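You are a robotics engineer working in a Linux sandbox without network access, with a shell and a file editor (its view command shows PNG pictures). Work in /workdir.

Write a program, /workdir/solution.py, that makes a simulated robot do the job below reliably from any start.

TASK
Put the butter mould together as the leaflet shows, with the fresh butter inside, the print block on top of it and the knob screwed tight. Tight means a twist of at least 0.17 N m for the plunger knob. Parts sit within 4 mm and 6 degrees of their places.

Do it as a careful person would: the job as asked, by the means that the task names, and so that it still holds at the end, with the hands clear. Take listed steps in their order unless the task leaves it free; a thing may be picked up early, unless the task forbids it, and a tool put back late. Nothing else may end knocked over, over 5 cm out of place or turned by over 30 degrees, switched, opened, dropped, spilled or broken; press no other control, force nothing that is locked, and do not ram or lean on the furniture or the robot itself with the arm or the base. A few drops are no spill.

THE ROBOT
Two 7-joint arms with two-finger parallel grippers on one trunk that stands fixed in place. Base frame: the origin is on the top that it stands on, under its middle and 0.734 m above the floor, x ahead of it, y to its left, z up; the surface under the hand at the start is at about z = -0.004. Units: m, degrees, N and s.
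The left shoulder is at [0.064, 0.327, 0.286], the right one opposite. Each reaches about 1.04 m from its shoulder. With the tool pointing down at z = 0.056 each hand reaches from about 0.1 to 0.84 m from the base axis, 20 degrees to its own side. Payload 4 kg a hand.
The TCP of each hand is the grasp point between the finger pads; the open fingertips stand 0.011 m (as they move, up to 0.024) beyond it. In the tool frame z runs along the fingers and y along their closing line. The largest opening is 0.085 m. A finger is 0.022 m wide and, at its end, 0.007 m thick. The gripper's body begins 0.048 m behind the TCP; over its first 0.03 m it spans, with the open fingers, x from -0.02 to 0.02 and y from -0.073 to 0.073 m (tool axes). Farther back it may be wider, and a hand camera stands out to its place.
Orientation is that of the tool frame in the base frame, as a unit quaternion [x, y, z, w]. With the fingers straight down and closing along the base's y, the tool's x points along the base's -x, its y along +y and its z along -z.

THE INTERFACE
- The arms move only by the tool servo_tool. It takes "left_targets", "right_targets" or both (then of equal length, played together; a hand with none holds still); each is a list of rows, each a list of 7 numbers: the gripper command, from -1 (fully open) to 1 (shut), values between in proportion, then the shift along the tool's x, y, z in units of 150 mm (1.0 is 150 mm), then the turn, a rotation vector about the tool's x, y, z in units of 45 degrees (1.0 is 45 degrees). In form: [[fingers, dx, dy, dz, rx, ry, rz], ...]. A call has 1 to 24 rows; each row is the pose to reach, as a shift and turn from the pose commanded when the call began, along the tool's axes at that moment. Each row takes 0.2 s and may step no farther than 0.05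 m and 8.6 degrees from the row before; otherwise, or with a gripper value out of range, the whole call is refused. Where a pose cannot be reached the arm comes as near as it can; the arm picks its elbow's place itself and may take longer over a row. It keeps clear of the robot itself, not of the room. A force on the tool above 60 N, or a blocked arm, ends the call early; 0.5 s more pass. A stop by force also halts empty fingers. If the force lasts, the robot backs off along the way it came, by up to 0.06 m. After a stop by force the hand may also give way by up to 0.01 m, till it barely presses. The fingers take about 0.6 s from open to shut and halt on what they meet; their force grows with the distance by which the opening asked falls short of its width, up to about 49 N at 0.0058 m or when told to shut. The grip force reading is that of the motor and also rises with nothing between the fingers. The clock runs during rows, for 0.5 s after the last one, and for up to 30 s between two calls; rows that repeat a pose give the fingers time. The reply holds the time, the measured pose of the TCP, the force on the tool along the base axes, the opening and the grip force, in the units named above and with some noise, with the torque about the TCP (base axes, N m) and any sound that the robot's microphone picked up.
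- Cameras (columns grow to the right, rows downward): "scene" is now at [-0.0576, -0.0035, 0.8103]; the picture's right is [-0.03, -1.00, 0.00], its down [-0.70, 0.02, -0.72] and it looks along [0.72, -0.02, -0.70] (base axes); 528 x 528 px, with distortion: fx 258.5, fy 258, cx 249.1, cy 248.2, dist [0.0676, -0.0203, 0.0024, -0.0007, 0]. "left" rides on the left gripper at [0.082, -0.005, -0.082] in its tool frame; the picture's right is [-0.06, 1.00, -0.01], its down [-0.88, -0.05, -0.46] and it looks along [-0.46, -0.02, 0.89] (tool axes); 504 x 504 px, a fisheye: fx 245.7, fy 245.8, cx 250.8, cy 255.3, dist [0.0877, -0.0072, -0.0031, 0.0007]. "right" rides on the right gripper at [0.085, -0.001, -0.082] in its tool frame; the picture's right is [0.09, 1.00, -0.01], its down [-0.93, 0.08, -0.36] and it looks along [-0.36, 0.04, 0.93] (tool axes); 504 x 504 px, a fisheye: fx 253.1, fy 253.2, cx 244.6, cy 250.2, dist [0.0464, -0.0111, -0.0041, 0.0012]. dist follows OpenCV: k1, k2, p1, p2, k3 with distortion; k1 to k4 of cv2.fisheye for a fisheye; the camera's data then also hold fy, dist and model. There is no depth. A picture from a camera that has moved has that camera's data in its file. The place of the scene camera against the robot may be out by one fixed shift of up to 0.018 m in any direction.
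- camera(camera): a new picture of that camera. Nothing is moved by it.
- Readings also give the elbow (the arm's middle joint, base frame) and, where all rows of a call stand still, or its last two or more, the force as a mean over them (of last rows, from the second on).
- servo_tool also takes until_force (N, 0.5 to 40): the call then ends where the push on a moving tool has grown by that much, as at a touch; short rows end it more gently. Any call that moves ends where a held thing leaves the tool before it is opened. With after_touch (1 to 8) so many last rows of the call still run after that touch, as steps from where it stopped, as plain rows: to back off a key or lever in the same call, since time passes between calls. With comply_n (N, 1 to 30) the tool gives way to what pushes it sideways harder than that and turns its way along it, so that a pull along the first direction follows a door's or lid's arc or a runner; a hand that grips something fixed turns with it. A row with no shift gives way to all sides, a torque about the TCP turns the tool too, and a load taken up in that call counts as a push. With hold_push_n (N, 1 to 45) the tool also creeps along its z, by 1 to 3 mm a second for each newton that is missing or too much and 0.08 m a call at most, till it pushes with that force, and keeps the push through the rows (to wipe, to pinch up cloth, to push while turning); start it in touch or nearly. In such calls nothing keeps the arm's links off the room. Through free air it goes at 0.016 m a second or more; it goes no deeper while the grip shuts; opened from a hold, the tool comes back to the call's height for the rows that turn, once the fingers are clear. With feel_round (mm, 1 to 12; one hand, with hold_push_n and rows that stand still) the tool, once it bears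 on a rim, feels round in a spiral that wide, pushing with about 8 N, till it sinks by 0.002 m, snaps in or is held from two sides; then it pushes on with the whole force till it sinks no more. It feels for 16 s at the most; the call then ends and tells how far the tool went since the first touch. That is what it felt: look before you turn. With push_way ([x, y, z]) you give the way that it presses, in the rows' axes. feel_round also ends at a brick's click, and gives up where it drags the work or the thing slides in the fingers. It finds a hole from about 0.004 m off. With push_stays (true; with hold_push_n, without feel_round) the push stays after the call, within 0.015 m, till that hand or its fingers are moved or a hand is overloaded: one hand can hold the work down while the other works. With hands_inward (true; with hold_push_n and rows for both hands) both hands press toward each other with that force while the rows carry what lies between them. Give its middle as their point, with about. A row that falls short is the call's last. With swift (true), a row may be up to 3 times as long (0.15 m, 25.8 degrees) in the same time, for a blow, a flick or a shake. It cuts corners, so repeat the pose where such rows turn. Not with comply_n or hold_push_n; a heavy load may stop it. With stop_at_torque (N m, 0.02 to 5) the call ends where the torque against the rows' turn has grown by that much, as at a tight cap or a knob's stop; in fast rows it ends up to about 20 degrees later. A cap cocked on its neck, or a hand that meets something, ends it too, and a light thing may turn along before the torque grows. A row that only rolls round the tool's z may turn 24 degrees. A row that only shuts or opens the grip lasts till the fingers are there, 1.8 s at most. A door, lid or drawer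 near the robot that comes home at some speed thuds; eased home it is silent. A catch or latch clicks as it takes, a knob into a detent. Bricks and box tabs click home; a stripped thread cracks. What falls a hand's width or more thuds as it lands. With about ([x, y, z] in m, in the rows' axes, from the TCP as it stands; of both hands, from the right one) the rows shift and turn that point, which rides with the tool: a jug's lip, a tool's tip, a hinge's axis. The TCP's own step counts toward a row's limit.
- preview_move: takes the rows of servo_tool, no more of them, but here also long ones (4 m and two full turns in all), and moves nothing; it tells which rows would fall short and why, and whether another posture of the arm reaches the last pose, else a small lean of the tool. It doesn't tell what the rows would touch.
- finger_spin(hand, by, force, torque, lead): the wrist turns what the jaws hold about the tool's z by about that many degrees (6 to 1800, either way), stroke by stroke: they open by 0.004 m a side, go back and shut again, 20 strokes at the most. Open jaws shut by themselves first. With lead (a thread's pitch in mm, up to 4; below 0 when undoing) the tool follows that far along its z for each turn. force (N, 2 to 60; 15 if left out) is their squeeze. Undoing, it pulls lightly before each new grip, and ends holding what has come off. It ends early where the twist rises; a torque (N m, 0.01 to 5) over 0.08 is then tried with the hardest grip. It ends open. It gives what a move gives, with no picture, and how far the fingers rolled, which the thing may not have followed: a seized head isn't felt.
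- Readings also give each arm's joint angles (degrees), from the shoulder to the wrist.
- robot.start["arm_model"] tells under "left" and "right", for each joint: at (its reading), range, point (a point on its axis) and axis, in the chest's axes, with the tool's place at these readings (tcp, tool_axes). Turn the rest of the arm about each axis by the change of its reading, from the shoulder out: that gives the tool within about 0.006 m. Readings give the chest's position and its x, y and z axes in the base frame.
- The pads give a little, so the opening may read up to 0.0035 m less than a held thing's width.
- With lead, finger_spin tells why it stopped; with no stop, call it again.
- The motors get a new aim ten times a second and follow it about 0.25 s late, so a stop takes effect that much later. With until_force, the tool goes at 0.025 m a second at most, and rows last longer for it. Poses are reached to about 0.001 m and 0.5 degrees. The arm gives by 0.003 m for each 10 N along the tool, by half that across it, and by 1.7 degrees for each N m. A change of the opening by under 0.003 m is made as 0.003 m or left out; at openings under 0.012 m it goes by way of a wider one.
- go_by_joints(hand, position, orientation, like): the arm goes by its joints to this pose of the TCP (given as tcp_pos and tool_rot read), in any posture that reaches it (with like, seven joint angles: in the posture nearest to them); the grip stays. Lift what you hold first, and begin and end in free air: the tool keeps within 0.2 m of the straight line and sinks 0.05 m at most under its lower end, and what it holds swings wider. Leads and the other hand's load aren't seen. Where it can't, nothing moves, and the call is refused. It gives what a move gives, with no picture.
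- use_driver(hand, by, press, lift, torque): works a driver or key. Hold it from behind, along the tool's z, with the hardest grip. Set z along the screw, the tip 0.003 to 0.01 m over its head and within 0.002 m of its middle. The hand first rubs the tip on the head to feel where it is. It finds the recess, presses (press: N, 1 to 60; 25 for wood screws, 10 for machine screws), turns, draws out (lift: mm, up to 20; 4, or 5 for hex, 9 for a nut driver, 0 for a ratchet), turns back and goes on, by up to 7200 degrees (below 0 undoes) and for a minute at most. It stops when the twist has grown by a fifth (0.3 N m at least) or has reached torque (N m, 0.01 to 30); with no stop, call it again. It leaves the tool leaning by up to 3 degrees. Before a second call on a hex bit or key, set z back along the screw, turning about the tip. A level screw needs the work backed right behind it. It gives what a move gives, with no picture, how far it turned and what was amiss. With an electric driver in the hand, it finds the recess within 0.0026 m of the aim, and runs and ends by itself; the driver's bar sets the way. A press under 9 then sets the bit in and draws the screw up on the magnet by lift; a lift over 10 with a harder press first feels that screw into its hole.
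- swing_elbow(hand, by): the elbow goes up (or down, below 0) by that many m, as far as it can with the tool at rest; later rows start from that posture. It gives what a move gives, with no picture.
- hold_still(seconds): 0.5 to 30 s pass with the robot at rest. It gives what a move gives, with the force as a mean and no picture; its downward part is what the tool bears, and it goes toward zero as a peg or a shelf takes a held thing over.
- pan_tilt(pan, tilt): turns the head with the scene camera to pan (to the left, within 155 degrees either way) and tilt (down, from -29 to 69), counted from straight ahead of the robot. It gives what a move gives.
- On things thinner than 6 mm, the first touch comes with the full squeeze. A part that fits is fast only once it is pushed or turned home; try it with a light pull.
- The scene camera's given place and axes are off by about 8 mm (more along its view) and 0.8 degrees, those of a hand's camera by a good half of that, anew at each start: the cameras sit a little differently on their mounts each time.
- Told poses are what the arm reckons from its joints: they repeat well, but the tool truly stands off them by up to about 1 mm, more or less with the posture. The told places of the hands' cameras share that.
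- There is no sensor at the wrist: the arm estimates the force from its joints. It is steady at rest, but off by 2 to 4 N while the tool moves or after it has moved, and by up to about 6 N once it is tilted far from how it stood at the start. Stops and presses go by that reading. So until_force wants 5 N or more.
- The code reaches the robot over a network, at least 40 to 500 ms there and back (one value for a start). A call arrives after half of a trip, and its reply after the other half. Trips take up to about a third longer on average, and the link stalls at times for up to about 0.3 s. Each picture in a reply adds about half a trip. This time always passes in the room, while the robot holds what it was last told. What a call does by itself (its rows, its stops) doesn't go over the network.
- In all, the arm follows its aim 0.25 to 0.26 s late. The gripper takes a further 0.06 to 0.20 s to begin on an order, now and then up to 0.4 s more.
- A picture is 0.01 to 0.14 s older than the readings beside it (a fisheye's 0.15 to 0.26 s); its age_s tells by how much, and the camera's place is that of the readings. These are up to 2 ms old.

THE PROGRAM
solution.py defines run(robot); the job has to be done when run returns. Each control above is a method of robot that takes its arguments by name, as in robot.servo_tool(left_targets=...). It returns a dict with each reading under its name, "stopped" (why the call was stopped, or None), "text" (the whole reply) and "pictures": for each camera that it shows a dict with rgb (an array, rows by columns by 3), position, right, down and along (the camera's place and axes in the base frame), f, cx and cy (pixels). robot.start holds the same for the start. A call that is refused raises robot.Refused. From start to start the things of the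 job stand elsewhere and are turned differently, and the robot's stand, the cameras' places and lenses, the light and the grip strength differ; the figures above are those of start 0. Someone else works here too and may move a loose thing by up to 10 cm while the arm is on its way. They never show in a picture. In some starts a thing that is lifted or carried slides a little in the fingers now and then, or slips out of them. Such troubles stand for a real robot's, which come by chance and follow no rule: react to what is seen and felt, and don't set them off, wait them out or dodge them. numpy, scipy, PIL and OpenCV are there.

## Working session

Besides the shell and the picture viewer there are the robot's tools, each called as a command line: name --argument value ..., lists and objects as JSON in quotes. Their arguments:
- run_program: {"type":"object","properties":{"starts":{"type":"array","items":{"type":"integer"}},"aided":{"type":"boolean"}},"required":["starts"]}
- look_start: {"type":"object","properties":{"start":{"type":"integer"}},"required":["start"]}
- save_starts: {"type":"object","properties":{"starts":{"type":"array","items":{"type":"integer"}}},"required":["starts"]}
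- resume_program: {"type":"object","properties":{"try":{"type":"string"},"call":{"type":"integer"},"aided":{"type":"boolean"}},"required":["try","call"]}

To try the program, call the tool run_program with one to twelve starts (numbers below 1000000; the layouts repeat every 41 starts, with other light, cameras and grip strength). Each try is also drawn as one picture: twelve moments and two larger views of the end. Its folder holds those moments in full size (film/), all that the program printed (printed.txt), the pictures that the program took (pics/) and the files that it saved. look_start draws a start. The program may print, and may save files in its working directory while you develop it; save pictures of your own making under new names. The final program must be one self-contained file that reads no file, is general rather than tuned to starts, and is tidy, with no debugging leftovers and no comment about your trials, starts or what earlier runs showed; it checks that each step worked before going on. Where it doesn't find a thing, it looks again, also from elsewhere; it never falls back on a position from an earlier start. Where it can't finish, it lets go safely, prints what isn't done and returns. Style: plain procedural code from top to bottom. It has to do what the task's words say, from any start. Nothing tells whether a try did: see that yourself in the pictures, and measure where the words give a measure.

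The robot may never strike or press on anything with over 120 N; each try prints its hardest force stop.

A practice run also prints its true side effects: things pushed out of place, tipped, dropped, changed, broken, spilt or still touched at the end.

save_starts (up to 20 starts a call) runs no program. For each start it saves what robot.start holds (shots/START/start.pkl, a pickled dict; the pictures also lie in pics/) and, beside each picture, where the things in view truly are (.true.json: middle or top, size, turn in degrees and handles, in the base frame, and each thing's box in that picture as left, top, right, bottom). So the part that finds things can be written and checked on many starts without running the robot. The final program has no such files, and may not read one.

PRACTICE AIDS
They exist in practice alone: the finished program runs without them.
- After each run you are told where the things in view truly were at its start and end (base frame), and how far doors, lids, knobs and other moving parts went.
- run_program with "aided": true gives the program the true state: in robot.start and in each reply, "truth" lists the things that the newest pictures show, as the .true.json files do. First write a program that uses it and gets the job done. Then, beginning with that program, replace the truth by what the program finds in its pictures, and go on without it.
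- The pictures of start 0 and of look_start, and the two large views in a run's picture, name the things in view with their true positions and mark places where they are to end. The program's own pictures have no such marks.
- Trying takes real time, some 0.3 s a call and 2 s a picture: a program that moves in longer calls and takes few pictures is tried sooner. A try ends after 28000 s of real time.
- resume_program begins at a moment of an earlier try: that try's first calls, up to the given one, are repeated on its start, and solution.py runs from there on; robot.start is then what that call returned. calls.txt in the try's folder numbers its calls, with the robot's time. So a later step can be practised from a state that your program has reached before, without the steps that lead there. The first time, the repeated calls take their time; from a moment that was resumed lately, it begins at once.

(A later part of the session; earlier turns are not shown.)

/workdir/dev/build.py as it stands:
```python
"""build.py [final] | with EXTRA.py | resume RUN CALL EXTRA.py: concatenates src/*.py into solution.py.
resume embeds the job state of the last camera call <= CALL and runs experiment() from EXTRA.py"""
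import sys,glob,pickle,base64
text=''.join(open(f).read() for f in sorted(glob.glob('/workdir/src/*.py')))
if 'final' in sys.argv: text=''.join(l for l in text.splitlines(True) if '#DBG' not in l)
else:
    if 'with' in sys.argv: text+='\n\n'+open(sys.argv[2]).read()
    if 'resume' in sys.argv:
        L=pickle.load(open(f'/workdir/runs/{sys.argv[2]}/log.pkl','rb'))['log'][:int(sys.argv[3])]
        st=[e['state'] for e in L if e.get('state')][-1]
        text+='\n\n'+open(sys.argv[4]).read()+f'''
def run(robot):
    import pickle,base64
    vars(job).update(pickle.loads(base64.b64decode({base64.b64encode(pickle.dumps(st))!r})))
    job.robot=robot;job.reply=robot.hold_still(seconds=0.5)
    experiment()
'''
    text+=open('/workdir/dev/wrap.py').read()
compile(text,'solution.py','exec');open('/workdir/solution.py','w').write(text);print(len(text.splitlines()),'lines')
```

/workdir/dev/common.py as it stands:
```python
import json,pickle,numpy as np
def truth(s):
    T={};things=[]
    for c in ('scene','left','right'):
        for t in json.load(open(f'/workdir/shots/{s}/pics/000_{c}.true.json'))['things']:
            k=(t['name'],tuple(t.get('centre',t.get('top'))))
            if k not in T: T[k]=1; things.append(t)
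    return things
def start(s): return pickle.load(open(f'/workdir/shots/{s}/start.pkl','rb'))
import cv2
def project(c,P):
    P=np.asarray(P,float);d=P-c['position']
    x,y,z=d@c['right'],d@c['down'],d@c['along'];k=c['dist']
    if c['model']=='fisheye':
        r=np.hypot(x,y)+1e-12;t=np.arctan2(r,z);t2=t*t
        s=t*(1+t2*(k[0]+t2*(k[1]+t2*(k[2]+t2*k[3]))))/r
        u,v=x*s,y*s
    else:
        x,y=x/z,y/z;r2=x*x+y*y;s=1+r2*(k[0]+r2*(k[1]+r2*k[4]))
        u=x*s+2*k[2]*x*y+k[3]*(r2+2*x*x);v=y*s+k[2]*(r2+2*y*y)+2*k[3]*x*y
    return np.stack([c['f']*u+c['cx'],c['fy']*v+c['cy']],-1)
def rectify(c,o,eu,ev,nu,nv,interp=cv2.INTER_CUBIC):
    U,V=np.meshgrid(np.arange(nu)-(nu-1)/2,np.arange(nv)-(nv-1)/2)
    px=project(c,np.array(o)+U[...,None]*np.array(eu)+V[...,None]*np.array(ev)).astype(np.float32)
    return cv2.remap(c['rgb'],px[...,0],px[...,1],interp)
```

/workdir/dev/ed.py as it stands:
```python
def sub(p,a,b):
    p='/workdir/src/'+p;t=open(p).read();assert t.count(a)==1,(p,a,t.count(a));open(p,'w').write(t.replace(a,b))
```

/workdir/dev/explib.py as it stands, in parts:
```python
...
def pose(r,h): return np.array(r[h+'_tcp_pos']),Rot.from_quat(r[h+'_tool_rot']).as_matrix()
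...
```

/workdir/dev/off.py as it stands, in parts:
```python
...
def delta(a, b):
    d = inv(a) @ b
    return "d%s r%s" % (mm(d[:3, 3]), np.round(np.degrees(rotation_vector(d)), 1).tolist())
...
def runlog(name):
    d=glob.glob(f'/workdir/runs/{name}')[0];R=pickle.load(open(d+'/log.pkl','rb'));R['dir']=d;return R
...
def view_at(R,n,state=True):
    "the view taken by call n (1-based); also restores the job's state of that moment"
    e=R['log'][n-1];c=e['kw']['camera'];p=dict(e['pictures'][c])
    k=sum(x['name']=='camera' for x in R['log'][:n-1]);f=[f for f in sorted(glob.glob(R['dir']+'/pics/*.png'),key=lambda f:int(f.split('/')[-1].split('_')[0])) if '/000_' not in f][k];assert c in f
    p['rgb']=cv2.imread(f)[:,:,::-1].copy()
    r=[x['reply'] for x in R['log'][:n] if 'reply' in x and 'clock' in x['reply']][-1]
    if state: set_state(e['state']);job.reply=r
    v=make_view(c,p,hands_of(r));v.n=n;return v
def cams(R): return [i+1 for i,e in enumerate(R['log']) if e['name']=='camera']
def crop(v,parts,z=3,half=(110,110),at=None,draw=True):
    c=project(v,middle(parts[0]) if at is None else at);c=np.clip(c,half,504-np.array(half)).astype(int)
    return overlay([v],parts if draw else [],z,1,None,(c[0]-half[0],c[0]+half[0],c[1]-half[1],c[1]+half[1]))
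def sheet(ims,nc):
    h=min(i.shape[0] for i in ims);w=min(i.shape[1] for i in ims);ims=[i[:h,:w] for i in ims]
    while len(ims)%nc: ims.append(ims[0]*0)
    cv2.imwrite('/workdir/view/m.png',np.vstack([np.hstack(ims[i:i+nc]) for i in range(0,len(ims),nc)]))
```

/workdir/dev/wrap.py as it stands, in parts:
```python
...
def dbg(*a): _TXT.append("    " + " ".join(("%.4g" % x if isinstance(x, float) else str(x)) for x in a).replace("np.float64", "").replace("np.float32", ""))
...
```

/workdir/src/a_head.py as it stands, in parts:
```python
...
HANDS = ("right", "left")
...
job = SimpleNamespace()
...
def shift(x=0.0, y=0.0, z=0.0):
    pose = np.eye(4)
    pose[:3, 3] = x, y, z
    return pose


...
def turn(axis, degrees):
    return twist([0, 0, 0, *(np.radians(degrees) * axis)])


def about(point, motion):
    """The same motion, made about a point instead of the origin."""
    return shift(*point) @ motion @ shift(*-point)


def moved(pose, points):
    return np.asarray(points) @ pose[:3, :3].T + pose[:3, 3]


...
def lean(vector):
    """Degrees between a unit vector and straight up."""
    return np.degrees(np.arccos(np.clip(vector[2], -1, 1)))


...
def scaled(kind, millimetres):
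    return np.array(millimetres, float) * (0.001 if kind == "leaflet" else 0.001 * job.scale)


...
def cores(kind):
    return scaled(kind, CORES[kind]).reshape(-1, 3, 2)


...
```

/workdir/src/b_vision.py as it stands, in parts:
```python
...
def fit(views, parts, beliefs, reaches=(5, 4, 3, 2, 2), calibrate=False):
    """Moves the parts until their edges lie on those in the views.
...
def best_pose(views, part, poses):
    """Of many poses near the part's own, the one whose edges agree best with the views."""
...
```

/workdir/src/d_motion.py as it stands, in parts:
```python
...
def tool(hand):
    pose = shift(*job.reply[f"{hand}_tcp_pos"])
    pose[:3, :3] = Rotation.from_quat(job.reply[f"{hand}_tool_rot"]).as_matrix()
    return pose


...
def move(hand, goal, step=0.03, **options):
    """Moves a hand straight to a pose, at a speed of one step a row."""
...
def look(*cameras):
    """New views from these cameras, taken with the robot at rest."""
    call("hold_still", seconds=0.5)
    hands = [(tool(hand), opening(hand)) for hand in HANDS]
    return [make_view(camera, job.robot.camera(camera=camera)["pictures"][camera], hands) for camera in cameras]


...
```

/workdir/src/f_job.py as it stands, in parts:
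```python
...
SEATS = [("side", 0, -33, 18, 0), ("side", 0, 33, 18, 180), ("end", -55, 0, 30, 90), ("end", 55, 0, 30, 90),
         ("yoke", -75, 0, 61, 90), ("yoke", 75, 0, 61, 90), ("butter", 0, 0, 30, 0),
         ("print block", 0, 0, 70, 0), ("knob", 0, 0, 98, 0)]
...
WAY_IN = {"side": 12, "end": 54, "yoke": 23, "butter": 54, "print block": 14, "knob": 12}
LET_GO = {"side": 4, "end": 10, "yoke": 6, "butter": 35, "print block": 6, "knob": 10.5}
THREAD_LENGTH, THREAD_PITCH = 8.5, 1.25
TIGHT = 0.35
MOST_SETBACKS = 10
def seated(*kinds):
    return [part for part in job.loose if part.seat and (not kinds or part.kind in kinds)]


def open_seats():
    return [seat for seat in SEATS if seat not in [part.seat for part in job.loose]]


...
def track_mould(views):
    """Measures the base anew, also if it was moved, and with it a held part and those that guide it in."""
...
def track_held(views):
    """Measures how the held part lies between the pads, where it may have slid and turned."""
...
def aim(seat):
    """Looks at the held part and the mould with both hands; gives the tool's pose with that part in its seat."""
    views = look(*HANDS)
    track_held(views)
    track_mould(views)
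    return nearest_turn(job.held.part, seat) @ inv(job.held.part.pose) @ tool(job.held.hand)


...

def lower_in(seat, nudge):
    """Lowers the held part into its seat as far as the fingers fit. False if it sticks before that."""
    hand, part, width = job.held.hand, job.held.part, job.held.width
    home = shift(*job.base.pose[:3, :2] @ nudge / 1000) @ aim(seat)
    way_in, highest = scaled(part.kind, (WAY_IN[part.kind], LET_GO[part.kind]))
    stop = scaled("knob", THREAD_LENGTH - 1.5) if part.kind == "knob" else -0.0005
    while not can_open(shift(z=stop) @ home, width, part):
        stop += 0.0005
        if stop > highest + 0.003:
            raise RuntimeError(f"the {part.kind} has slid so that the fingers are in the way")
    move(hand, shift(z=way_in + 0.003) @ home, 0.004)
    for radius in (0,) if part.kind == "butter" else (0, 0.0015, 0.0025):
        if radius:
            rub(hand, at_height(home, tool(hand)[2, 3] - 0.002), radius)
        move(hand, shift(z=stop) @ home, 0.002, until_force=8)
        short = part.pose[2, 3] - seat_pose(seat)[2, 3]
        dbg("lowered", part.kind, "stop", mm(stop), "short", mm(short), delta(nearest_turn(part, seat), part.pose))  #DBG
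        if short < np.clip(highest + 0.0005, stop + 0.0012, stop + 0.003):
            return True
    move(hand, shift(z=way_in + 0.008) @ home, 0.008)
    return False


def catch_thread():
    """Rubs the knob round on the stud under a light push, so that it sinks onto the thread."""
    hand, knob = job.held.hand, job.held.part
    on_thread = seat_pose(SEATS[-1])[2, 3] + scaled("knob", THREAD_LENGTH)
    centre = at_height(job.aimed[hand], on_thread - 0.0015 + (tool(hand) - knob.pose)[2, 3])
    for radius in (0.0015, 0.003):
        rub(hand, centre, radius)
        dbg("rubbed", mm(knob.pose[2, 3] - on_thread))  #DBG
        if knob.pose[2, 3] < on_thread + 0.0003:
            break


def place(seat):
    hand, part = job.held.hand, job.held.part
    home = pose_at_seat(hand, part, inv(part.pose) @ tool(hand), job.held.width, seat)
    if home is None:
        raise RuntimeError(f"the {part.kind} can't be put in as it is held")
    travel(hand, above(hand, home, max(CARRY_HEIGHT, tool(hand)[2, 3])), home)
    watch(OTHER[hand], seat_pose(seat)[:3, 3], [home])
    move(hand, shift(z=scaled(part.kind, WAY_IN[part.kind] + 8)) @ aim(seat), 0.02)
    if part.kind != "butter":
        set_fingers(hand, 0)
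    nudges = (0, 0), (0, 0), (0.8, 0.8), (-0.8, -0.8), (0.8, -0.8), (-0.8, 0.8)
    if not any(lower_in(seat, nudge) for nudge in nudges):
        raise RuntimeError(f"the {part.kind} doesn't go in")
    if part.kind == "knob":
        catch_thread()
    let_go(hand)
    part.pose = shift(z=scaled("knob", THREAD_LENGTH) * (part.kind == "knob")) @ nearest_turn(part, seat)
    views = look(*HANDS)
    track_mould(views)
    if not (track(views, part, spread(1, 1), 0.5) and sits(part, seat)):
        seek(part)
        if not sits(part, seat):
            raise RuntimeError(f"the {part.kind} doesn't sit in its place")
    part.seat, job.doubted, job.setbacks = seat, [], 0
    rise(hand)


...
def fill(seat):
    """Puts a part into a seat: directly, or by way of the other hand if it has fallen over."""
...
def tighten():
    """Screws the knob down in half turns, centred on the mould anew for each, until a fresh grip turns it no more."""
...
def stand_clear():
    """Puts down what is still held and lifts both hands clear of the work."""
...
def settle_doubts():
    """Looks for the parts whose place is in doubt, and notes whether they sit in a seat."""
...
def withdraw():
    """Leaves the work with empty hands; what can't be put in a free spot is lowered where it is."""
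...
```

```bash
cd /workdir/dev && grep -n -E "" ../runs/032_start56/log.txt | sed -n '/pick knob/,/^[0-9]*:411 /p' | grep -v -E "camera|examine|seek|go_by" | cut -d: -f2- | cut -c1-200 | tail -60
```

```text
534 t937.9 servo l {'until_force': 8} p[503.4, 149.6, 54.0] F[-2.5, 1.1, 1.9] w85.3 g0.1
535 t940.4 servo l {'hold_push_n': 30, 'push_way': [0.6428399328053659, -5.278764760332662e-05, 0.7660005339451503], 'push_stays': True} p[503.5, 149.5, 53.7] F[-9.5, 5.0, 30.2] w85.7 g3.2
    track base *0.87 d[0.0, -1.0, -0.0] r[0.0, -0.0, -0.0] | 0.87 
    guides ['d[-0.6, -1.6, -0.2] r[-0.5, -0.0, 0.1]', 'd[0.5, -0.3, 0.2] r[-0.0, 0.1, -0.1]', 'd[-1.1, -1.7, -0.1] r[0.0, 0.1, -0.1]'] last d[-0.0, -0.0, 0.0] r[-0.0, -0.0, -0.1]
540 t948.3 servo r  p[441.4, 78.1, 148.2] F[-1.2, -1.7, 1.1] w45.4 g0.3
541 t957.4 finge r {'by': 170, 'lead': 1.1567930017500294, 'torque': 0.35} p[440.5, 78.2, 147.8] F[-0.6, -1.1, 0.9] w44.6 g0.1 q[60, 43, 24, 77, -18, 64, -76] ['fingers rolled: 170.0', 'strokes: 2']
542 t962.8 servo r  p[441.0, 77.9, 148.2] F[-1.9, -1.5, -0.6] w44.6 g0.0
543 t971.9 finge r {'by': 170, 'lead': 1.1567930017500294, 'torque': 0.35} p[441.5, 78.7, 147.8] F[-1.1, -0.7, -0.7] w44.3 g0.4 q[56, 42, 17, 76, -12, 64, -80] ['fingers rolled: 170.0', 'strokes: 2']
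544 t977.3 servo r  p[441.2, 77.5, 146.3] F[-1.6, -0.6, 0.7] w43.9 g0.1
545 t986.4 finge r {'by': 170, 'lead': 1.1567930017500294, 'torque': 0.35} p[441.5, 78.0, 147.1] F[-1.5, -3.4, 0.5] w45.4 g0.4 q[54, 42, 14, 76, -10, 64, -82] ['fingers rolled: 170.0', 'strokes: 2']
    track base *0.90 d[0.1, -0.4, -0.0] r[0.0, -0.0, -0.0] | 0.90 
    guides ['d[-0.8, -0.5, -0.2] r[-0.5, -0.0, 0.0]', 'd[-0.4, -1.0, 0.2] r[-0.0, 0.1, -0.1]', 'd[-0.2, -2.0, -0.1] r[0.0, 0.1, -0.2]'] last d[0.5, -0.6, 0.0] r[0.0, -0.0, -0.0]
549 t993.2 servo r  p[441.9, 76.7, 146.4] F[-1.6, -2.1, 0.8] w45.4 g0.1
550 t1002.3 finge r {'by': 170, 'lead': 1.1567930017500294, 'torque': 0.35} p[440.0, 77.2, 146.6] F[-1.3, -1.0, 0.0] w44.6 g0.0 q[54, 42, 13, 77, -10, 63, -82] ['fingers rolled: 170.0', 'strokes: 2']
551 t1007.6 servo r  p[442.0, 77.0, 145.3] F[-0.7, -2.3, 0.6] w44.6 g0.1
552 t1016.8 finge r {'by': 170, 'lead': 1.1567930017500294, 'torque': 0.35} p[441.7, 77.7, 145.6] F[-2.0, -1.3, -0.9] w44.6 g0.1 q[54, 42, 13, 76, -10, 64, -82] ['fingers rolled: 170.0', 'strokes: 2']
553 t1022.1 servo r  p[441.4, 76.7, 145.5] F[-1.3, -0.8, -0.1] w44.6 g0.0
554 t1031.2 finge r {'by': 170, 'lead': 1.1567930017500294, 'torque': 0.35} p[441.2, 76.3, 145.4] F[-1.7, -1.9, -0.9] w45.4 g0.1 q[54, 42, 13, 77, -10, 63, -82] ['fingers rolled: 170.0', 'strokes: 2']
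    track base *0.90 d[0.4, -0.0, -0.0] r[0.0, -0.0, -0.1] | 0.90 
    guides ['d[-0.8, -1.7, -0.2] r[-0.5, -0.0, 0.1]', 'd[-0.5, -0.2, 0.2] r[-0.0, 0.1, -0.1]', 'd[-1.6, -1.4, -0.1] r[0.0, 0.1, -0.3]'] last d[-1.1, 0.9, -0.0] r[-0.0, 0.0, -0.1]
558 t1038.0 servo r  p[440.7, 78.0, 144.9] F[-2.2, -1.9, -0.5] w45.4 g0.0
559 t1047.4 finge r {'by': 170, 'lead': 1.1567930017500294, 'torque': 0.35} p[441.6, 76.7, 144.5] F[-0.9, -0.9, -0.3] w44.6 g0.8 q[53, 42, 13, 76, -10, 63, -82] ['fingers rolled: 170.0', 'strokes: 2']
560 t1052.7 servo r  p[441.0, 78.3, 144.1] F[-1.5, -0.2, 1.2] w44.3 g0.0
561 t1061.9 finge r {'by': 170, 'lead': 1.1567930017500294, 'torque': 0.35} p[440.1, 77.5, 144.0] F[-1.4, -1.2, -0.2] w45.4 g0.2 q[54, 42, 13, 76, -9, 63, -82] ['fingers rolled: 170.0', 'strokes: 2']
562 t1067.4 servo r  p[441.1, 77.4, 143.6] F[-1.1, -2.1, 2.2] w45.4 g0.2
563 t1076.8 finge r {'by': 170, 'lead': 1.1567930017500294, 'torque': 0.35} p[442.0, 79.1, 144.2] F[-0.8, -2.3, 0.3] w45.4 g0.5 q[54, 42, 13, 76, -9, 63, -82] ['fingers rolled: 170.0', 'strokes: 2']
    track base *0.86 d[-0.0, -0.7, -0.0] r[0.0, -0.0, -0.0] | 0.86 
    guides ['d[-0.8, -0.8, -0.2] r[-0.5, -0.0, 0.1]', 'd[-0.6, -0.9, 0.2] r[0.0, 0.1, -0.1]', 'd[-0.7, 0.0, -0.1] r[0.0, 0.1, -0.5]'] last d[0.7, 0.7, 0.0] r[-0.0, 0.0, -0.2]
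567 t1083.5 servo r  p[442.6, 77.2, 143.0] F[-1.4, -2.0, -1.7] w45.4 g0.0
568 t1092.8 finge r {'by': 170, 'lead': 1.1567930017500294, 'torque': 0.35} p[441.8, 77.2, 142.6] F[0.2, -2.0, -0.9] w44.3 g0.1 q[54, 42, 12, 76, -10, 63, -82] ['fingers rolled: 170.0', 'strokes: 2']
569 t1098.2 servo r  p[442.5, 77.0, 142.8] F[-1.6, -1.4, 0.1] w44.3 g0.1
570 t1107.3 finge r {'by': 170, 'lead': 1.1567930017500294, 'torque': 0.35} p[442.7, 77.3, 142.1] F[-2.1, -2.6, -0.3] w45.4 g0.2 q[54, 42, 13, 76, -9, 63, -82] ['fingers rolled: 170.0', 'strokes: 2']
571 t1112.7 servo r  p[442.2, 77.1, 142.6] F[-1.3, -2.5, -1.5] w45.4 g0.0
572 t1121.8 finge r {'by': 170, 'lead': 1.1567930017500294, 'torque': 0.35} p[441.5, 77.1, 141.9] F[-0.7, -1.6, 0.3] w45.4 g0.5 q[54, 42, 12, 77, -9, 62, -82] ['fingers rolled: 170.0', 'strokes: 2']
    track base *0.88 d[0.3, 0.4, -0.0] r[0.0, -0.0, -0.1] | 0.87 
    guides ['d[-0.9, -0.7, -0.2] r[-0.5, -0.0, 0.1]', 'd[-0.4, -1.2, 0.2] r[0.0, 0.1, -0.1]', 'd[-1.3, 0.6, -0.1] r[0.0, 0.1, -1.1]'] last d[-0.4, 0.3, -0.0] r[0.0, 0.0, -0.5]
576 t1128.5 servo r  p[442.3, 77.1, 141.8] F[-1.7, -1.6, -1.3] w45.4 g0.1
577 t1142.3 finge r {'by': 170, 'lead': 1.1567930017500294, 'torque': 0.35} p[442.3, 76.7, 142.1] F[-1.3, -0.4, -1.0] w45.4 g0.1 q[32, 45, -27, 76, 21, 64, 53] ['fingers rolled: 41.0', 'strokes: 2', '
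578 t1143.5 servo r  p[442.4, 77.5, 141.3] F[-1.2, -2.2, -0.5] w45.4 g0.0
579 t1155.6 finge r {'by': 170, 'lead': 1.1567930017500294, 'torque': 0.35} p[442.1, 77.4, 141.4] F[-1.5, -1.2, -1.0] w45.4 g0.0 q[32, 46, -29, 76, 23, 64, 61] ['fingers rolled: 2.0', 'strokes: 2', 's
580 t1156.6 servo r  p[442.1, 77.4, 141.6] F[-1.5, -1.1, -0.9] w54.0 g0.1
581 t1158.1 servo r  p[441.9, 77.3, 181.7] F[-1.7, -1.2, -1.3] w54.0 g0.2
582 t1159.3 servo r  p[441.8, 77.2, 181.8] F[-1.8, -1.0, -1.2] w85.3 g0.1
583 t1161.2 servo l  p[503.2, 148.7, 54.8] F[-3.1, 1.0, 2.9] w85.3 g0.1
584 t1162.5 servo l  p[529.8, 177.7, 101.3] F[-2.5, 0.7, 0.8] w85.3 g0.0
585 t1164.1 servo l  p[529.7, 177.6, 190.5] F[-2.2, 1.2, 0.9] w85.3 g0.1
    track base *0.80 d[0.1, 0.3, -0.0] r[0.0, 0.0, -0.1] | 0.80 
    guides ['d[-0.3, -1.5, -0.2] r[-0.5, -0.0, -0.1]', 'd[-0.6, -0.6, 0.2] r[0.0, 0.1, -0.3]', 'd[-0.5, -0.1, -0.1] r[0.0, 0.1, -1.7]'] last d[0.4, -0.1, 0.0] r[0.0, -0.0, -0.6]
    track knob *0.84 d[0.1, -1.1, -0.0] r[0.0, 0.0, 0.0] | 0.84 
    track side *0.86 d[0.6, 0.1, 0.0] r[0.4, -0.2, -0.1] | 0.86 
    sits ('side', 0, -33, 18, 0) [1.1, -0.7, -0.1] d[0.3, -1.3, -0.1] r[-0.1, -0.2, -0.1]
    track side *0.88 d[-0.5, 0.3, -0.3] r[-0.0, -0.2, -0.1] | 0.88 
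    sits ('side', 0, 33, 18, 180) [0.6, 1.0, -0.1] d[-1.1, -0.3, -0.1] r[0.0, -0.1, -0.4]
    track yoke *0.89 d[-0.9, -0.7, -0.2] r[0.1, -0.5, 0.2] | 0.88 
    sits ('yoke', 75, 0, 61, 90) [0.3, -0.4, -0.0] d[-0.5, 0.1, -0.0] r[0.0, 0.0, 1.0]
    track yoke *0.84 d[0.8, -0.2, -0.6] r[-0.1, 0.1, -0.0] | 0.85 
    sits ('yoke', -75, 0, 61, 90) [-0.6, -0.7, -0.5] d[0.1, -0.9, -0.5] r[0.1, -0.1, 1.0]
    track print block *0.78 d[0.6, -0.2, 0.0] r[-0.0, -0.0, -0.4] | 0.70 
    sits ('print block', 0, 0, 70, 0) [0.3, -0.1, -0.0] d[0.1, -0.3, -0.0] r[0.0, 0.1, -2.1]
590 t1167.7 servo r  p[441.8, 76.6, 189.9] F[-0.8, -0.8, -1.8] w85.3 g0.1
```

```bash
cd /workdir/dev && awk '/pick knob/{c++} c>=1' ../runs/032_start56/log.txt | awk '/^411 /{exit} {print}' | grep -v -E "camera|examine|go_by|guides|track base" | cut -c1-170 | tail -32; cat > t36.py <<'EOF'
from off import *
ims=[]
for name,a,b in(('032_start56',407,410),('032_start56',417,420),('032_start57',385,388)):
    R=runlog(name);C=cams(R)
    cs=[c for c in C if a<c<b];V=[view_at(R,c) for c in cs];track_held(V);track_mould(V);k=job.held.part
    print(name,cs,lean(k.pose[:3,2]),delta(tool(job.held.hand)@turn(Y,180),k.pose),[t for t in R['log'][cs[0]-1]['reply'].get('truth',[]) if 'knob' in t['name']])
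    for v in V: ims.append(crop(v,[k],2.4,(70,70)) if v.name==job.held.hand else crop(v,[k],6,(28,28)));ims.append(crop(v,[k],2.4,(70,70),draw=False) if v.name==job.held.hand else crop(v,[k],6,(28,28),draw=False))
sheet(ims,4)
EOF
python3 t36.py
```

```text
    pick knob left cost 1.45 [728.9, 49.6, 22.6] d[0.8, 3.1, 43.1] r[103.6, -135.0, 10.9] 0.05546
    track knob *0.81 d[-0.8, -2.8, 0.4] r[-0.0, -0.0, -0.2] | 0.80 
354 t569.9 servo l  p[731.9, 53.3, 88.8] F[-1.8, 0.8, -1.1] w85.3 g0.1
    track knob *0.66 d[-1.2, -2.2, 0.3] r[0.0, 0.1, 0.5] | 0.64 
357 t572.4 servo l  p[733.4, 53.9, 78.9] F[-1.1, 0.1, -1.8] w56.2 g0.0
358 t574.5 servo l {'until_force': 8} p[734.0, 52.8, 47.9] F[-1.2, 0.0, -1.8] w56.2 g0.1
359 t575.7 servo l  p[734.2, 53.0, 48.0] F[-1.3, -0.1, -1.4] w35.3 g0.0
360 t576.7 servo l  p[734.1, 53.1, 49.0] F[-1.4, 0.1, -1.5] w31.3 g23.2
    grip knob 31.5 31.3 23.2
361 t577.8 servo l  p[734.1, 52.4, 68.3] F[-0.8, -0.9, -3.4] w31.3 g22.8
362 t579.8 servo l  p[709.2, 63.2, 189.7] F[-1.3, -0.2, -3.3] w31.3 g22.7
    TROUBLE the knob slipped out of the fingers
364 t584.1 servo l  p[512.7, 56.5, 200.2] F[-1.5, 1.2, -2.1] w34.9 g0.2
365 t585.2 servo l  p[512.9, 57.6, 200.4] F[-1.5, 0.7, -1.9] w85.3 g0.0
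    seek knob [514.7, 55.1, 174.1] 0.54[0.538 0.028 0.027] 0.52[0.54  0.026 0.026] 0.52[0.539 0.026 0.028]
    sits ('knob', 0, 0, 98, 0) [98.4, -53.4, -92.0] d[82.5, -61.3, -80.5] r[69.6, -11.3, 7.9]
    pick knob left cost 3.82 [539.1, 25.6, 27.2] d[3.0, 11.2, 41.7] r[83.6, -109.0, 37.2] 0.05546
    track knob *0.92 d[0.1, -0.1, 0.3] r[-0.1, -0.4, -0.1] | 0.92 
391 t653.2 servo l  p[543.6, 6.7, 86.6] F[0.1, -0.8, -0.1] w85.3 g0.2
    track knob *0.98 d[-0.2, -0.1, 0.3] r[0.2, 0.7, 0.3] | 0.95 
394 t655.6 servo l  p[543.8, 6.7, 76.7] F[-1.1, 0.0, -0.5] w55.1 g0.0
395 t657.8 servo l {'until_force': 8} p[542.9, 6.3, 46.2] F[-1.0, 0.6, 1.0] w55.1 g0.0
396 t658.9 servo l  p[543.0, 6.3, 46.4] F[-1.0, 0.5, 1.0] w35.3 g0.0
397 t659.9 servo l  p[543.0, 6.2, 46.4] F[-0.9, 0.5, 1.2] w31.7 g11.8
    grip knob 31.5 31.7 11.8
398 t661.1 servo l  p[542.8, 6.2, 66.7] F[0.1, 0.0, -0.3] w31.7 g12.0
399 t663.0 servo l  p[543.0, 6.1, 190.5] F[0.0, -1.3, -0.9] w31.7 g12.2
    track knob *0.87 d[-0.3, -2.0, -0.7] r[-1.8, 0.5, -0.0] | 0.87  | 0.86 
405 t679.2 servo l  p[435.0, 66.6, 162.8] F[0.2, -2.0, -0.5] w31.7 g12.0
406 t680.4 servo l  p[435.0, 67.0, 162.8] F[0.9, -1.7, 0.4] w31.7 g85.9
    track knob *0.86 d[-0.1, -0.9, -0.7] r[-1.7, 0.4, -0.0] | 0.87  | 0.87 
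410 t682.7 servo l  p[435.0, 67.5, 159.9] F[1.5, -0.8, -0.3] w31.7 g85.8
    track knob *0.86 d[-0.1, -0.9, -0.7] r[-1.7, 0.4, -0.0] | 0.87  | 0.87 
    track base *0.79 d[1.0, 0.1, 0.0] r[0.0, -0.0, 0.0] | 0.83 
    guides ['d[-0.5, -0.6, -0.2] r[-0.6, -0.0, 0.0]', 'd[0.5, -0.2, 0.2] r[-0.0, 0.1, 0.1]', 'd[-0.1, 0.3, -0.1] r[0.0, 0.2, 0.4]'] last d[-0.4, -0.5, 0.4] r[0.4, -0.1, -0.0]
032_start56 [408, 409] 1.095257039369523 d[21.2, -0.1, -39.6] r[29.4, -38.4, -70.9] [{'name': 'plunger knob', 'centre': [0.44, 0.078, 0.137], 'size': [0.032, 0.032, 0.034], 'yaw': 33.0, 'tilt': 5, 'foot_top_z': [0.118, 0.155]}]
    track knob *0.86 d[0.4, 0.7, -0.3] r[-0.5, 0.1, -0.0] | 0.85  | 0.85 
    track base *0.81 d[-0.9, 0.0, 0.0] r[-0.0, -0.0, 0.1] | 0.76 
    guides ['d[-0.4, -1.0, -0.2] r[-0.6, -0.0, -0.1]', 'd[0.1, 0.0, 0.2] r[-0.0, 0.1, 0.0]', 'd[-0.9, 0.3, -0.1] r[0.0, 0.2, 0.4]'] last d[0.1, -0.2, 0.2] r[0.3, -0.1, -0.0]
032_start56 [418, 419] 0.10933011210376338 d[21.7, -0.4, -39.2] r[29.3, -38.3, -71.0] [{'name': 'plunger knob', 'centre': [0.441, 0.078, 0.138], 'size': [0.032, 0.032, 0.034], 'yaw': 33.0, 'tilt': 6, 'foot_top_z': [0.118, 0.157]}]
    track knob *0.70 d[0.0, 0.1, -0.7] r[-0.0, 0.1, -0.0] | 0.66  | 0.64 
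    track base *0.85 d[-0.0, -0.2, -0.0] r[0.0, 0.0, -0.1] | 0.84 
    guides ['d[0.2, -0.0, -0.0] r[0.1, 0.1, 0.2]', 'd[0.0, 0.1, -0.2] r[-0.1, -0.0, -0.0]', 'd[-0.5, -0.4, -0.0] r[-0.3, 0.2, 0.3]'] last d[0.1, 0.2, 0.2] r[-0.1, 0.2, -0.0]
032_start57 [386, 387] 0.3081844738683838 d[-3.1, 1.4, -49.0] r[-5.5, 13.6, -44.9] [{'name': 'plunger knob', 'centre': [0.435, 0.028, 0.139], 'size': [0.033, 0.033, 0.036], 'yaw': 85.0, 'tilt': 4, 'foot_top_z': [0.119, 0.158]}]
```

View /workdir/view/m.png

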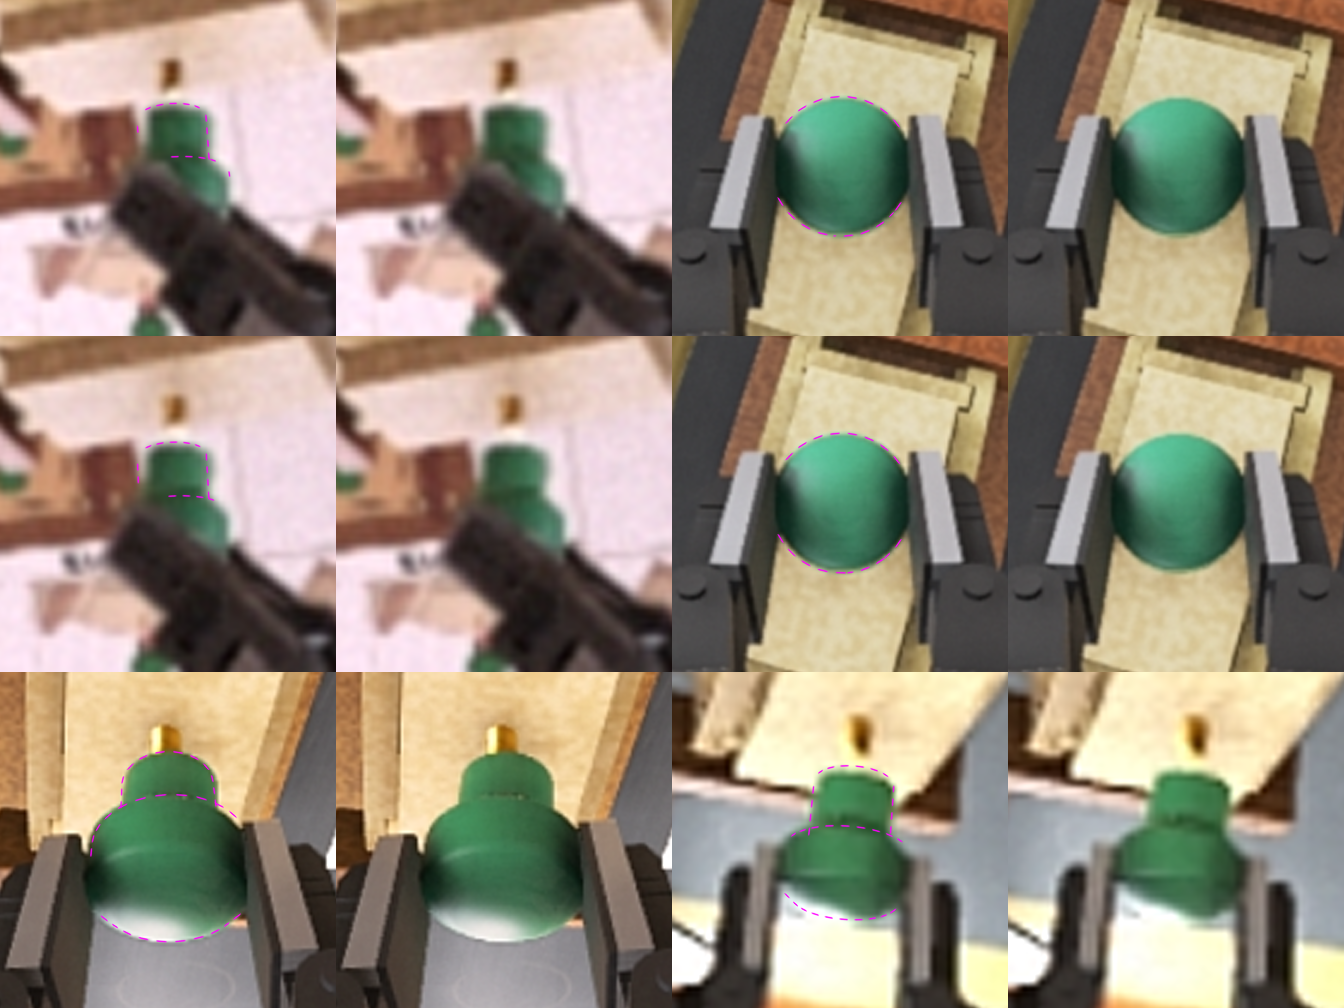

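```bash
cd /workdir/dev && cat > e40.py <<'EOF'
from ed import sub
f='/workdir/src/f_job.py'
sub(f,'''def lower_in(seat, nudge):
    """Lowers the held part into its seat as far as the fingers fit. False if it sticks before that."""
    hand, part, width = job.held.hand, job.held.part, job.held.width
    home = shift(*job.base.pose[:3, :2] @ nudge / 1000) @ aim(seat)
''','''def nudged(home, attempt):
    """The tool's pose, varied for a further attempt: shifted a little, or with the knob tipped about its head."""
    hand, part = job.held.hand, job.held.part
    if part.kind == "knob":
        head = moved(inv(tool(hand)) @ part.pose, cores("knob")[0].mean(1))
        return home @ about(head, turn(Y, KNOB_TIPS[attempt]))
    return shift(*job.base.pose[:3, :2] @ NUDGES[attempt] / 1000) @ home


def lower_in(seat, home):
    """Lowers the held part into its seat as far as the fingers fit. False if it sticks before that."""
    hand, part, width = job.held.hand, job.held.part, job.held.width
''')
sub(f,'''            return True
    move(hand, shift(z=way_in + 0.008) @ home, 0.008)
    return False
''','''            return True
    return False
''')
sub(f,'''    """Rubs the knob round on the stud under a light push, so that it sinks onto the thread."""
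    hand, knob = job.held.hand, job.held.part
''','''    """Rubs the knob round on the stud. True if it sinks onto the thread, or if the print block follows a light pull."""
    hand, knob, block = job.held.hand, job.held.part, seated("print block")[0]
''')
sub(f,'''        if knob.pose[2, 3] < on_thread + 0.0003:
            break
''','''        if knob.pose[2, 3] < on_thread + 0.0003:
            return True
    move(hand, shift(z=0.009) @ centre, 0.002)
    lifted = shift(z=knob.pose[2, 3] - on_thread) @ block.pose
    caught = best_pose(look(*HANDS), block, [block.pose, lifted]) is lifted
    dbg("pulled", caught)  #DBG
    if caught:
        move(hand, centre, 0.002, until_force=6)
    return caught
''')
sub(f,'''    move(hand, shift(z=scaled(part.kind, WAY_IN[part.kind] + 8)) @ aim(seat), 0.02)
''','''    hover = shift(z=scaled(part.kind, WAY_IN[part.kind] + 8))
    move(hand, hover @ aim(seat), 0.02)
''')
sub(f,'''    nudges = (0, 0), (0, 0), (0.8, 0.8), (-0.8, -0.8), (0.8, -0.8), (-0.8, 0.8)
    if not any(lower_in(seat, nudge) for nudge in nudges):
        raise RuntimeError(f"the {part.kind} doesn't go in")
    if part.kind == "knob":
        catch_thread()
''','''    for attempt in range(len(NUDGES)):
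        home = nudged(aim(seat), attempt)
        if lower_in(seat, home) and (part.kind != "knob" or catch_thread()):
            break
        move(hand, hover @ home, 0.008)
    else:
        raise RuntimeError(f"the {part.kind} doesn't go in")
''')
sub(f,'''THREAD_LENGTH, THREAD_PITCH = 8.5, 1.25
''','''# From attempt to attempt: a part's shift on the base in mm, or the knob's tip in degrees.
NUDGES = (0, 0), (0, 0), (0.8, 0.8), (-0.8, -0.8), (0.8, -0.8), (-0.8, 0.8)
KNOB_TIPS = 0, 4, -4, 0, 8, -8
THREAD_LENGTH, THREAD_PITCH = 8.5, 1.25
''')
EOF
python3 e40.py; cat > xloop.py <<'EOF'
def main_loop():
    while not job.tight and job.setbacks < MOST_SETBACKS:
        try:
            stand_clear()
            settle_doubts()
            if STOP(): break
            if open_seats():
                fill(open_seats()[0])
            else:
                tighten()
        except (RuntimeError, job.robot.Refused) as trouble:
            dbg("TROUBLE", trouble)
            print(f"Setback: {trouble}.")
            job.setbacks += 1
    withdraw()
    print(open_seats(), job.tight)
EOF
(cat xloop.py; cat <<'EOF'
STOP = lambda: not open_seats()
def experiment():
    try: place(SEATS[-1])
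    except RuntimeError as e: print(e); dbg("TROUBLE", e)
    main_loop()
EOF
) > x10.py; cd ..; grep -n -E "^40[0-5] " runs/032_start56/log.txt | cut -c1-100;  python3 dev/build.py resume 032_start56 404 dev/x10.py
```

```text
476:400 t673.0 go_by l  p[435.0, 68.5, 190.1] F[0.4, -1.0, -1.9] w31.7 g12.1 q[60, 44, 0, 84, 39, 85
477:401 t676.7 go_by r  p[580.3, -162.7, 254.1] F[0.7, -2.7, 1.1] w85.3 g0.2 q[2, 45, 0, 58, -28, 93
478:403 camera ['right']
479:404 camera ['left']
483:405 t679.2 servo l  p[435.0, 66.6, 162.8] F[0.2, -2.0, -0.5] w31.7 g12.0
1823 linesTraceback (most recent call last):
  File "/workdir/dev/e40.py", line 3, in <module>
    sub(f,'''def lower_in(seat, nudge):
    ~~~^^^^^^^^^^^^^^^^^^^^^^^^^^^^^^^^
        """Lowers the held part into its seat as far as the fingers fit. False if it sticks before that."""
        ^^^^^^^^^^^^^^^^^^^^^^^^^^^^^^^^^^^^^^^^^^^^^^^^^^^^^^^^^^^^^^^^^^^^^^^^^^^^^^^^^^^^^^^^^^^^^^^^^^^
    ...<13 lines>...
        hand, part, width = job.held.hand, job.held.part, job.held.width
        ^^^^^^^^^^^^^^^^^^^^^^^^^^^^^^^^^^^^^^^^^^^^^^^^^^^^^^^^^^^^^^^^
    ''')
    ^^^^
  File "/workdir/dev/ed.py", line 2, in sub
    p='/workdir/src/'+p;t=open(p).read();assert t.count(a)==1,(p,a,t.count(a));open(p,'w').write(t.replace(a,b))
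                          ~~~~^^^
FileNotFoundError: [Errno 2] No such file or directory: '/workdir/src//workdir/src/f_job.py'
```

resume_program --try "032_start56" --call 404 --aided true

```text
start 56: the program ran to its end; ended at 741 s after 42 calls; force stops 0; side effects: none; picture: runs/033_start56/film.png
truly, at the start (base frame, m): mould base middle [0.441, 0.078, 0.025], turned 48.0 degrees; long mould side middle [0.245, -0.082, 0.041], turned 48.0 degrees; short mould end middle [0.361, -0.1, 0.036], turned 48.0 degrees; yoke middle [0.375, -0.21, 0.025], turned 6.0 degrees; long mould side middle [0.582, 0.316, 0.041], turned 48.0 degrees; short mould end middle [0.61, 0.174, 0.036], turned -132.0 degrees; yoke middle [0.644, 0.297, 0.025], turned 116.0 degrees; block of fresh butter middle [0.63, 0.053, 0.029], turned -173.0 degrees; print block middle [0.447, -0.146, 0.029], turned 57.0 degrees; plunger knob middle [0.732, 0.051, 0.017], turned -53.0 degrees; butter mould leaflet middle [0.279, 0.271, 0.132], turned 42.0 degrees; black work board middle [0.482, 0.04, 0.011], turned 48.0 degrees
truly, at the end (base frame, m): mould base middle [0.441, 0.078, 0.025], turned 48.0 degrees; long mould side middle [0.463, 0.057, 0.058], turned 48.0 degrees; short mould end middle [0.475, 0.116, 0.064], turned 48.0 degrees; yoke middle [0.393, 0.026, 0.082], turned -132.0 degrees; long mould side middle [0.418, 0.098, 0.058], turned -132.0 degrees; short mould end middle [0.406, 0.039, 0.064], turned -132.0 degrees; yoke middle [0.487, 0.129, 0.082], turned 48.0 degrees; print block middle [0.44, 0.078, 0.094], turned 47.0 degrees; plunger knob middle [0.44, 0.078, 0.126], turned 32.0 degrees; butter mould leaflet middle [0.279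, 0.271, 0.132], turned 42.0 degrees
[] False
cpu 2 calls 42
```

```bash
cd /workdir/dev && sed -i "s#f='/workdir/src/f_job.py'#f='f_job.py'#" e40.py && python3 e40.py && cd .. && grep -E "lowered|rubbed|track knob" runs/033_start56/log.txt | cut -c1-120; (cat dev/xloop.py; cat <<'EOF'
STOP = lambda: not open_seats()
_nudged = nudged
def nudged(home, attempt):
    hand, part = job.held.hand, job.held.part
    head = moved(inv(tool(hand)) @ part.pose, cores("knob")[0].mean(1))
    return _nudged(home, attempt) @ about(head, turn(Y, BIAS))
BIAS = 8
def experiment():
    try: place(SEATS[-1])
    except RuntimeError as e: print(e); dbg("TROUBLE", e)
    main_loop()
EOF
) > dev/x10.py; python3 dev/build.py resume 032_start56 404 dev/x10.py
```

```text
    track knob *0.91 d[-0.2, -2.1, -0.8] r[-1.9, 0.5, -0.0] | 0.90  | 0.91 
    track knob *0.85 d[0.1, -0.5, -0.8] r[-1.4, 0.4, -0.0] | 0.83  | 0.84 
    lowered knob stop 6.5 short 9.7 d[-0.0, 0.5, 9.7] r[-0.1, -0.2, -0.0]
    lowered knob stop 6.5 short 9.5 d[-1.1, 0.0, 9.5] r[-0.1, 0.2, 0.0]
    lowered knob stop 6.5 short 9.5 d[-0.9, -0.1, 9.5] r[-0.1, 0.2, 0.0]
    track knob *0.87 d[0.4, 0.7, -0.1] r[-0.2, 0.0, -0.0] | 0.87  | 0.87 
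    lowered knob stop 6.5 short 9.9 d[-0.4, 0.4, 9.9] r[0.2, 0.1, -0.0]
    lowered knob stop 6.5 short 9.8 d[-1.2, -0.1, 9.8] r[-0.1, 0.2, 0.0]
    lowered knob stop 6.5 short 9.8 d[-1.1, -0.4, 9.8] r[-0.1, 0.2, 0.0]
    track knob *0.88 d[0.0, 0.4, -0.4] r[0.4, -0.1, -0.0] | 0.88  | 0.88 
    lowered knob stop 6.5 short 7.4 d[0.2, -0.8, 7.4] r[0.2, 0.1, -0.0]
    rubbed -0.8
    track knob *0.81 d[0.4, 0.2, -0.8] r[-0.4, -0.3, -0.0] | 0.81 
1849 lines
```

resume_program --try "032_start56" --call 404 --aided true

```text
start 56: the program ran to its end; ended at 710 s after 22 calls; force stops 0; side effects: none; picture: runs/034_start56/film.png
truly, at the start (base frame, m): mould base middle [0.441, 0.078, 0.025], turned 48.0 degrees; long mould side middle [0.245, -0.082, 0.041], turned 48.0 degrees; short mould end middle [0.361, -0.1, 0.036], turned 48.0 degrees; yoke middle [0.375, -0.21, 0.025], turned 6.0 degrees; long mould side middle [0.582, 0.316, 0.041], turned 48.0 degrees; short mould end middle [0.61, 0.174, 0.036], turned -132.0 degrees; yoke middle [0.644, 0.297, 0.025], turned 116.0 degrees; block of fresh butter middle [0.63, 0.053, 0.029], turned -173.0 degrees; print block middle [0.447, -0.146, 0.029], turned 57.0 degrees; plunger knob middle [0.732, 0.051, 0.017], turned -53.0 degrees; butter mould leaflet middle [0.279, 0.271, 0.132], turned 42.0 degrees; black work board middle [0.482, 0.04, 0.011], turned 48.0 degrees
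truly, at the end (base frame, m): mould base middle [0.441, 0.078, 0.025], turned 48.0 degrees; long mould side middle [0.463, 0.057, 0.058], turned 48.0 degrees; short mould end middle [0.475, 0.116, 0.064], turned 48.0 degrees; yoke middle [0.394, 0.027, 0.082], turned -132.0 degrees; long mould side middle [0.418, 0.099, 0.058], turned -132.0 degrees; short mould end middle [0.406, 0.041, 0.064], turned -132.0 degrees; yoke middle [0.487, 0.129, 0.082], turned 48.0 degrees; print block middle [0.441, 0.079, 0.094], turned 48.0 degrees; plunger knob middle [0.441, 0.079, 0.126], turned 34.0 degrees; butter mould leaflet middle [0.279, 0.271, 0.132], turned 42.0 degrees
[] False
cpu 1 calls 22
```

```bash
cd /workdir; grep -E "lowered|rubbed|track knob|pulled|TROUBLE" runs/034_start56/log.txt | cut -c1-120
```

```text
    track knob *0.90 d[-0.3, -2.0, -0.7] r[-1.7, 0.5, -0.0] | 0.90  | 0.89 
    track knob *0.86 d[0.1, -0.8, -0.8] r[-1.3, 0.3, -0.0] | 0.86  | 0.86 
    lowered knob stop 6.5 short 6.6 d[-0.7, -3.6, 6.7] r[-7.7, 2.0, 0.1]
    rubbed -1.2
    track knob *0.79 d[0.2, 0.1, -1.0] r[-0.8, 0.0, 0.0] | 0.79 
```

```bash
cd /workdir; sed -i 's/^BIAS = 8/BIAS = 0/' dev/x10.py; python3 dev/build.py resume 032_start57 382 dev/x10.py; sed -i 's/on_thread + 0.0003:/on_thread - 0.01:/' solution.py; grep -c "on_thread - 0.01:" solution.py
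```

```text
1849 lines
1
```

resume_program --try "032_start57" --call 382 --aided true

```text
start 57: the program ran to its end; ended at 943 s after 146 calls; force stops 0; side effects: none; picture: runs/035_start57/film.png
truly, at the start (base frame, m): mould base middle [0.434, 0.027, 0.021], turned 48.0 degrees; long mould side middle [0.231, -0.139, 0.038], turned 48.0 degrees; short mould end middle [0.351, -0.157, 0.032], turned 48.0 degrees; yoke middle [0.288, -0.166, 0.021], turned -5.0 degrees; long mould side middle [0.598, 0.227, 0.038], turned 39.0 degrees; short mould end middle [0.61, 0.128, 0.032], turned -132.0 degrees; yoke middle [0.689, 0.22, 0.021], turned -40.0 degrees; block of fresh butter middle [0.541, -0.158, 0.026], turned 23.0 degrees; print block middle [0.634, 0.002, 0.026], turned 69.0 degrees; plunger knob middle [0.626, -0.109, 0.013], turned 8.0 degrees; butter mould leaflet middle [0.269, 0.208, 0.127], turned 43.0 degrees; black work board middle [0.477, -0.011, 0.006], turned 48.0 degrees
truly, at the end (base frame, m): mould base middle [0.434, 0.027, 0.021], turned 48.0 degrees; long mould side middle [0.457, 0.005, 0.055], turned 48.0 degrees; short mould end middle [0.398, -0.013, 0.061], turned 48.0 degrees; yoke middle [0.385, -0.027, 0.081], turned -132.0 degrees; long mould side middle [0.41, 0.048, 0.055], turned -132.0 degrees; short mould end middle [0.469, 0.066, 0.061], turned -132.0 degrees; yoke middle [0.482, 0.08, 0.081], turned -132.0 degrees; print block middle [0.434, 0.025, 0.093], turned 48.0 degrees; plunger knob middle [0.434, 0.025, 0.125], turned -49.0 degrees; butter mould leaflet middle [0.269, 0.208, 0.127], turned 43.0 degrees
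the knob doesn't go in
[] False
cpu 14 calls 146
```

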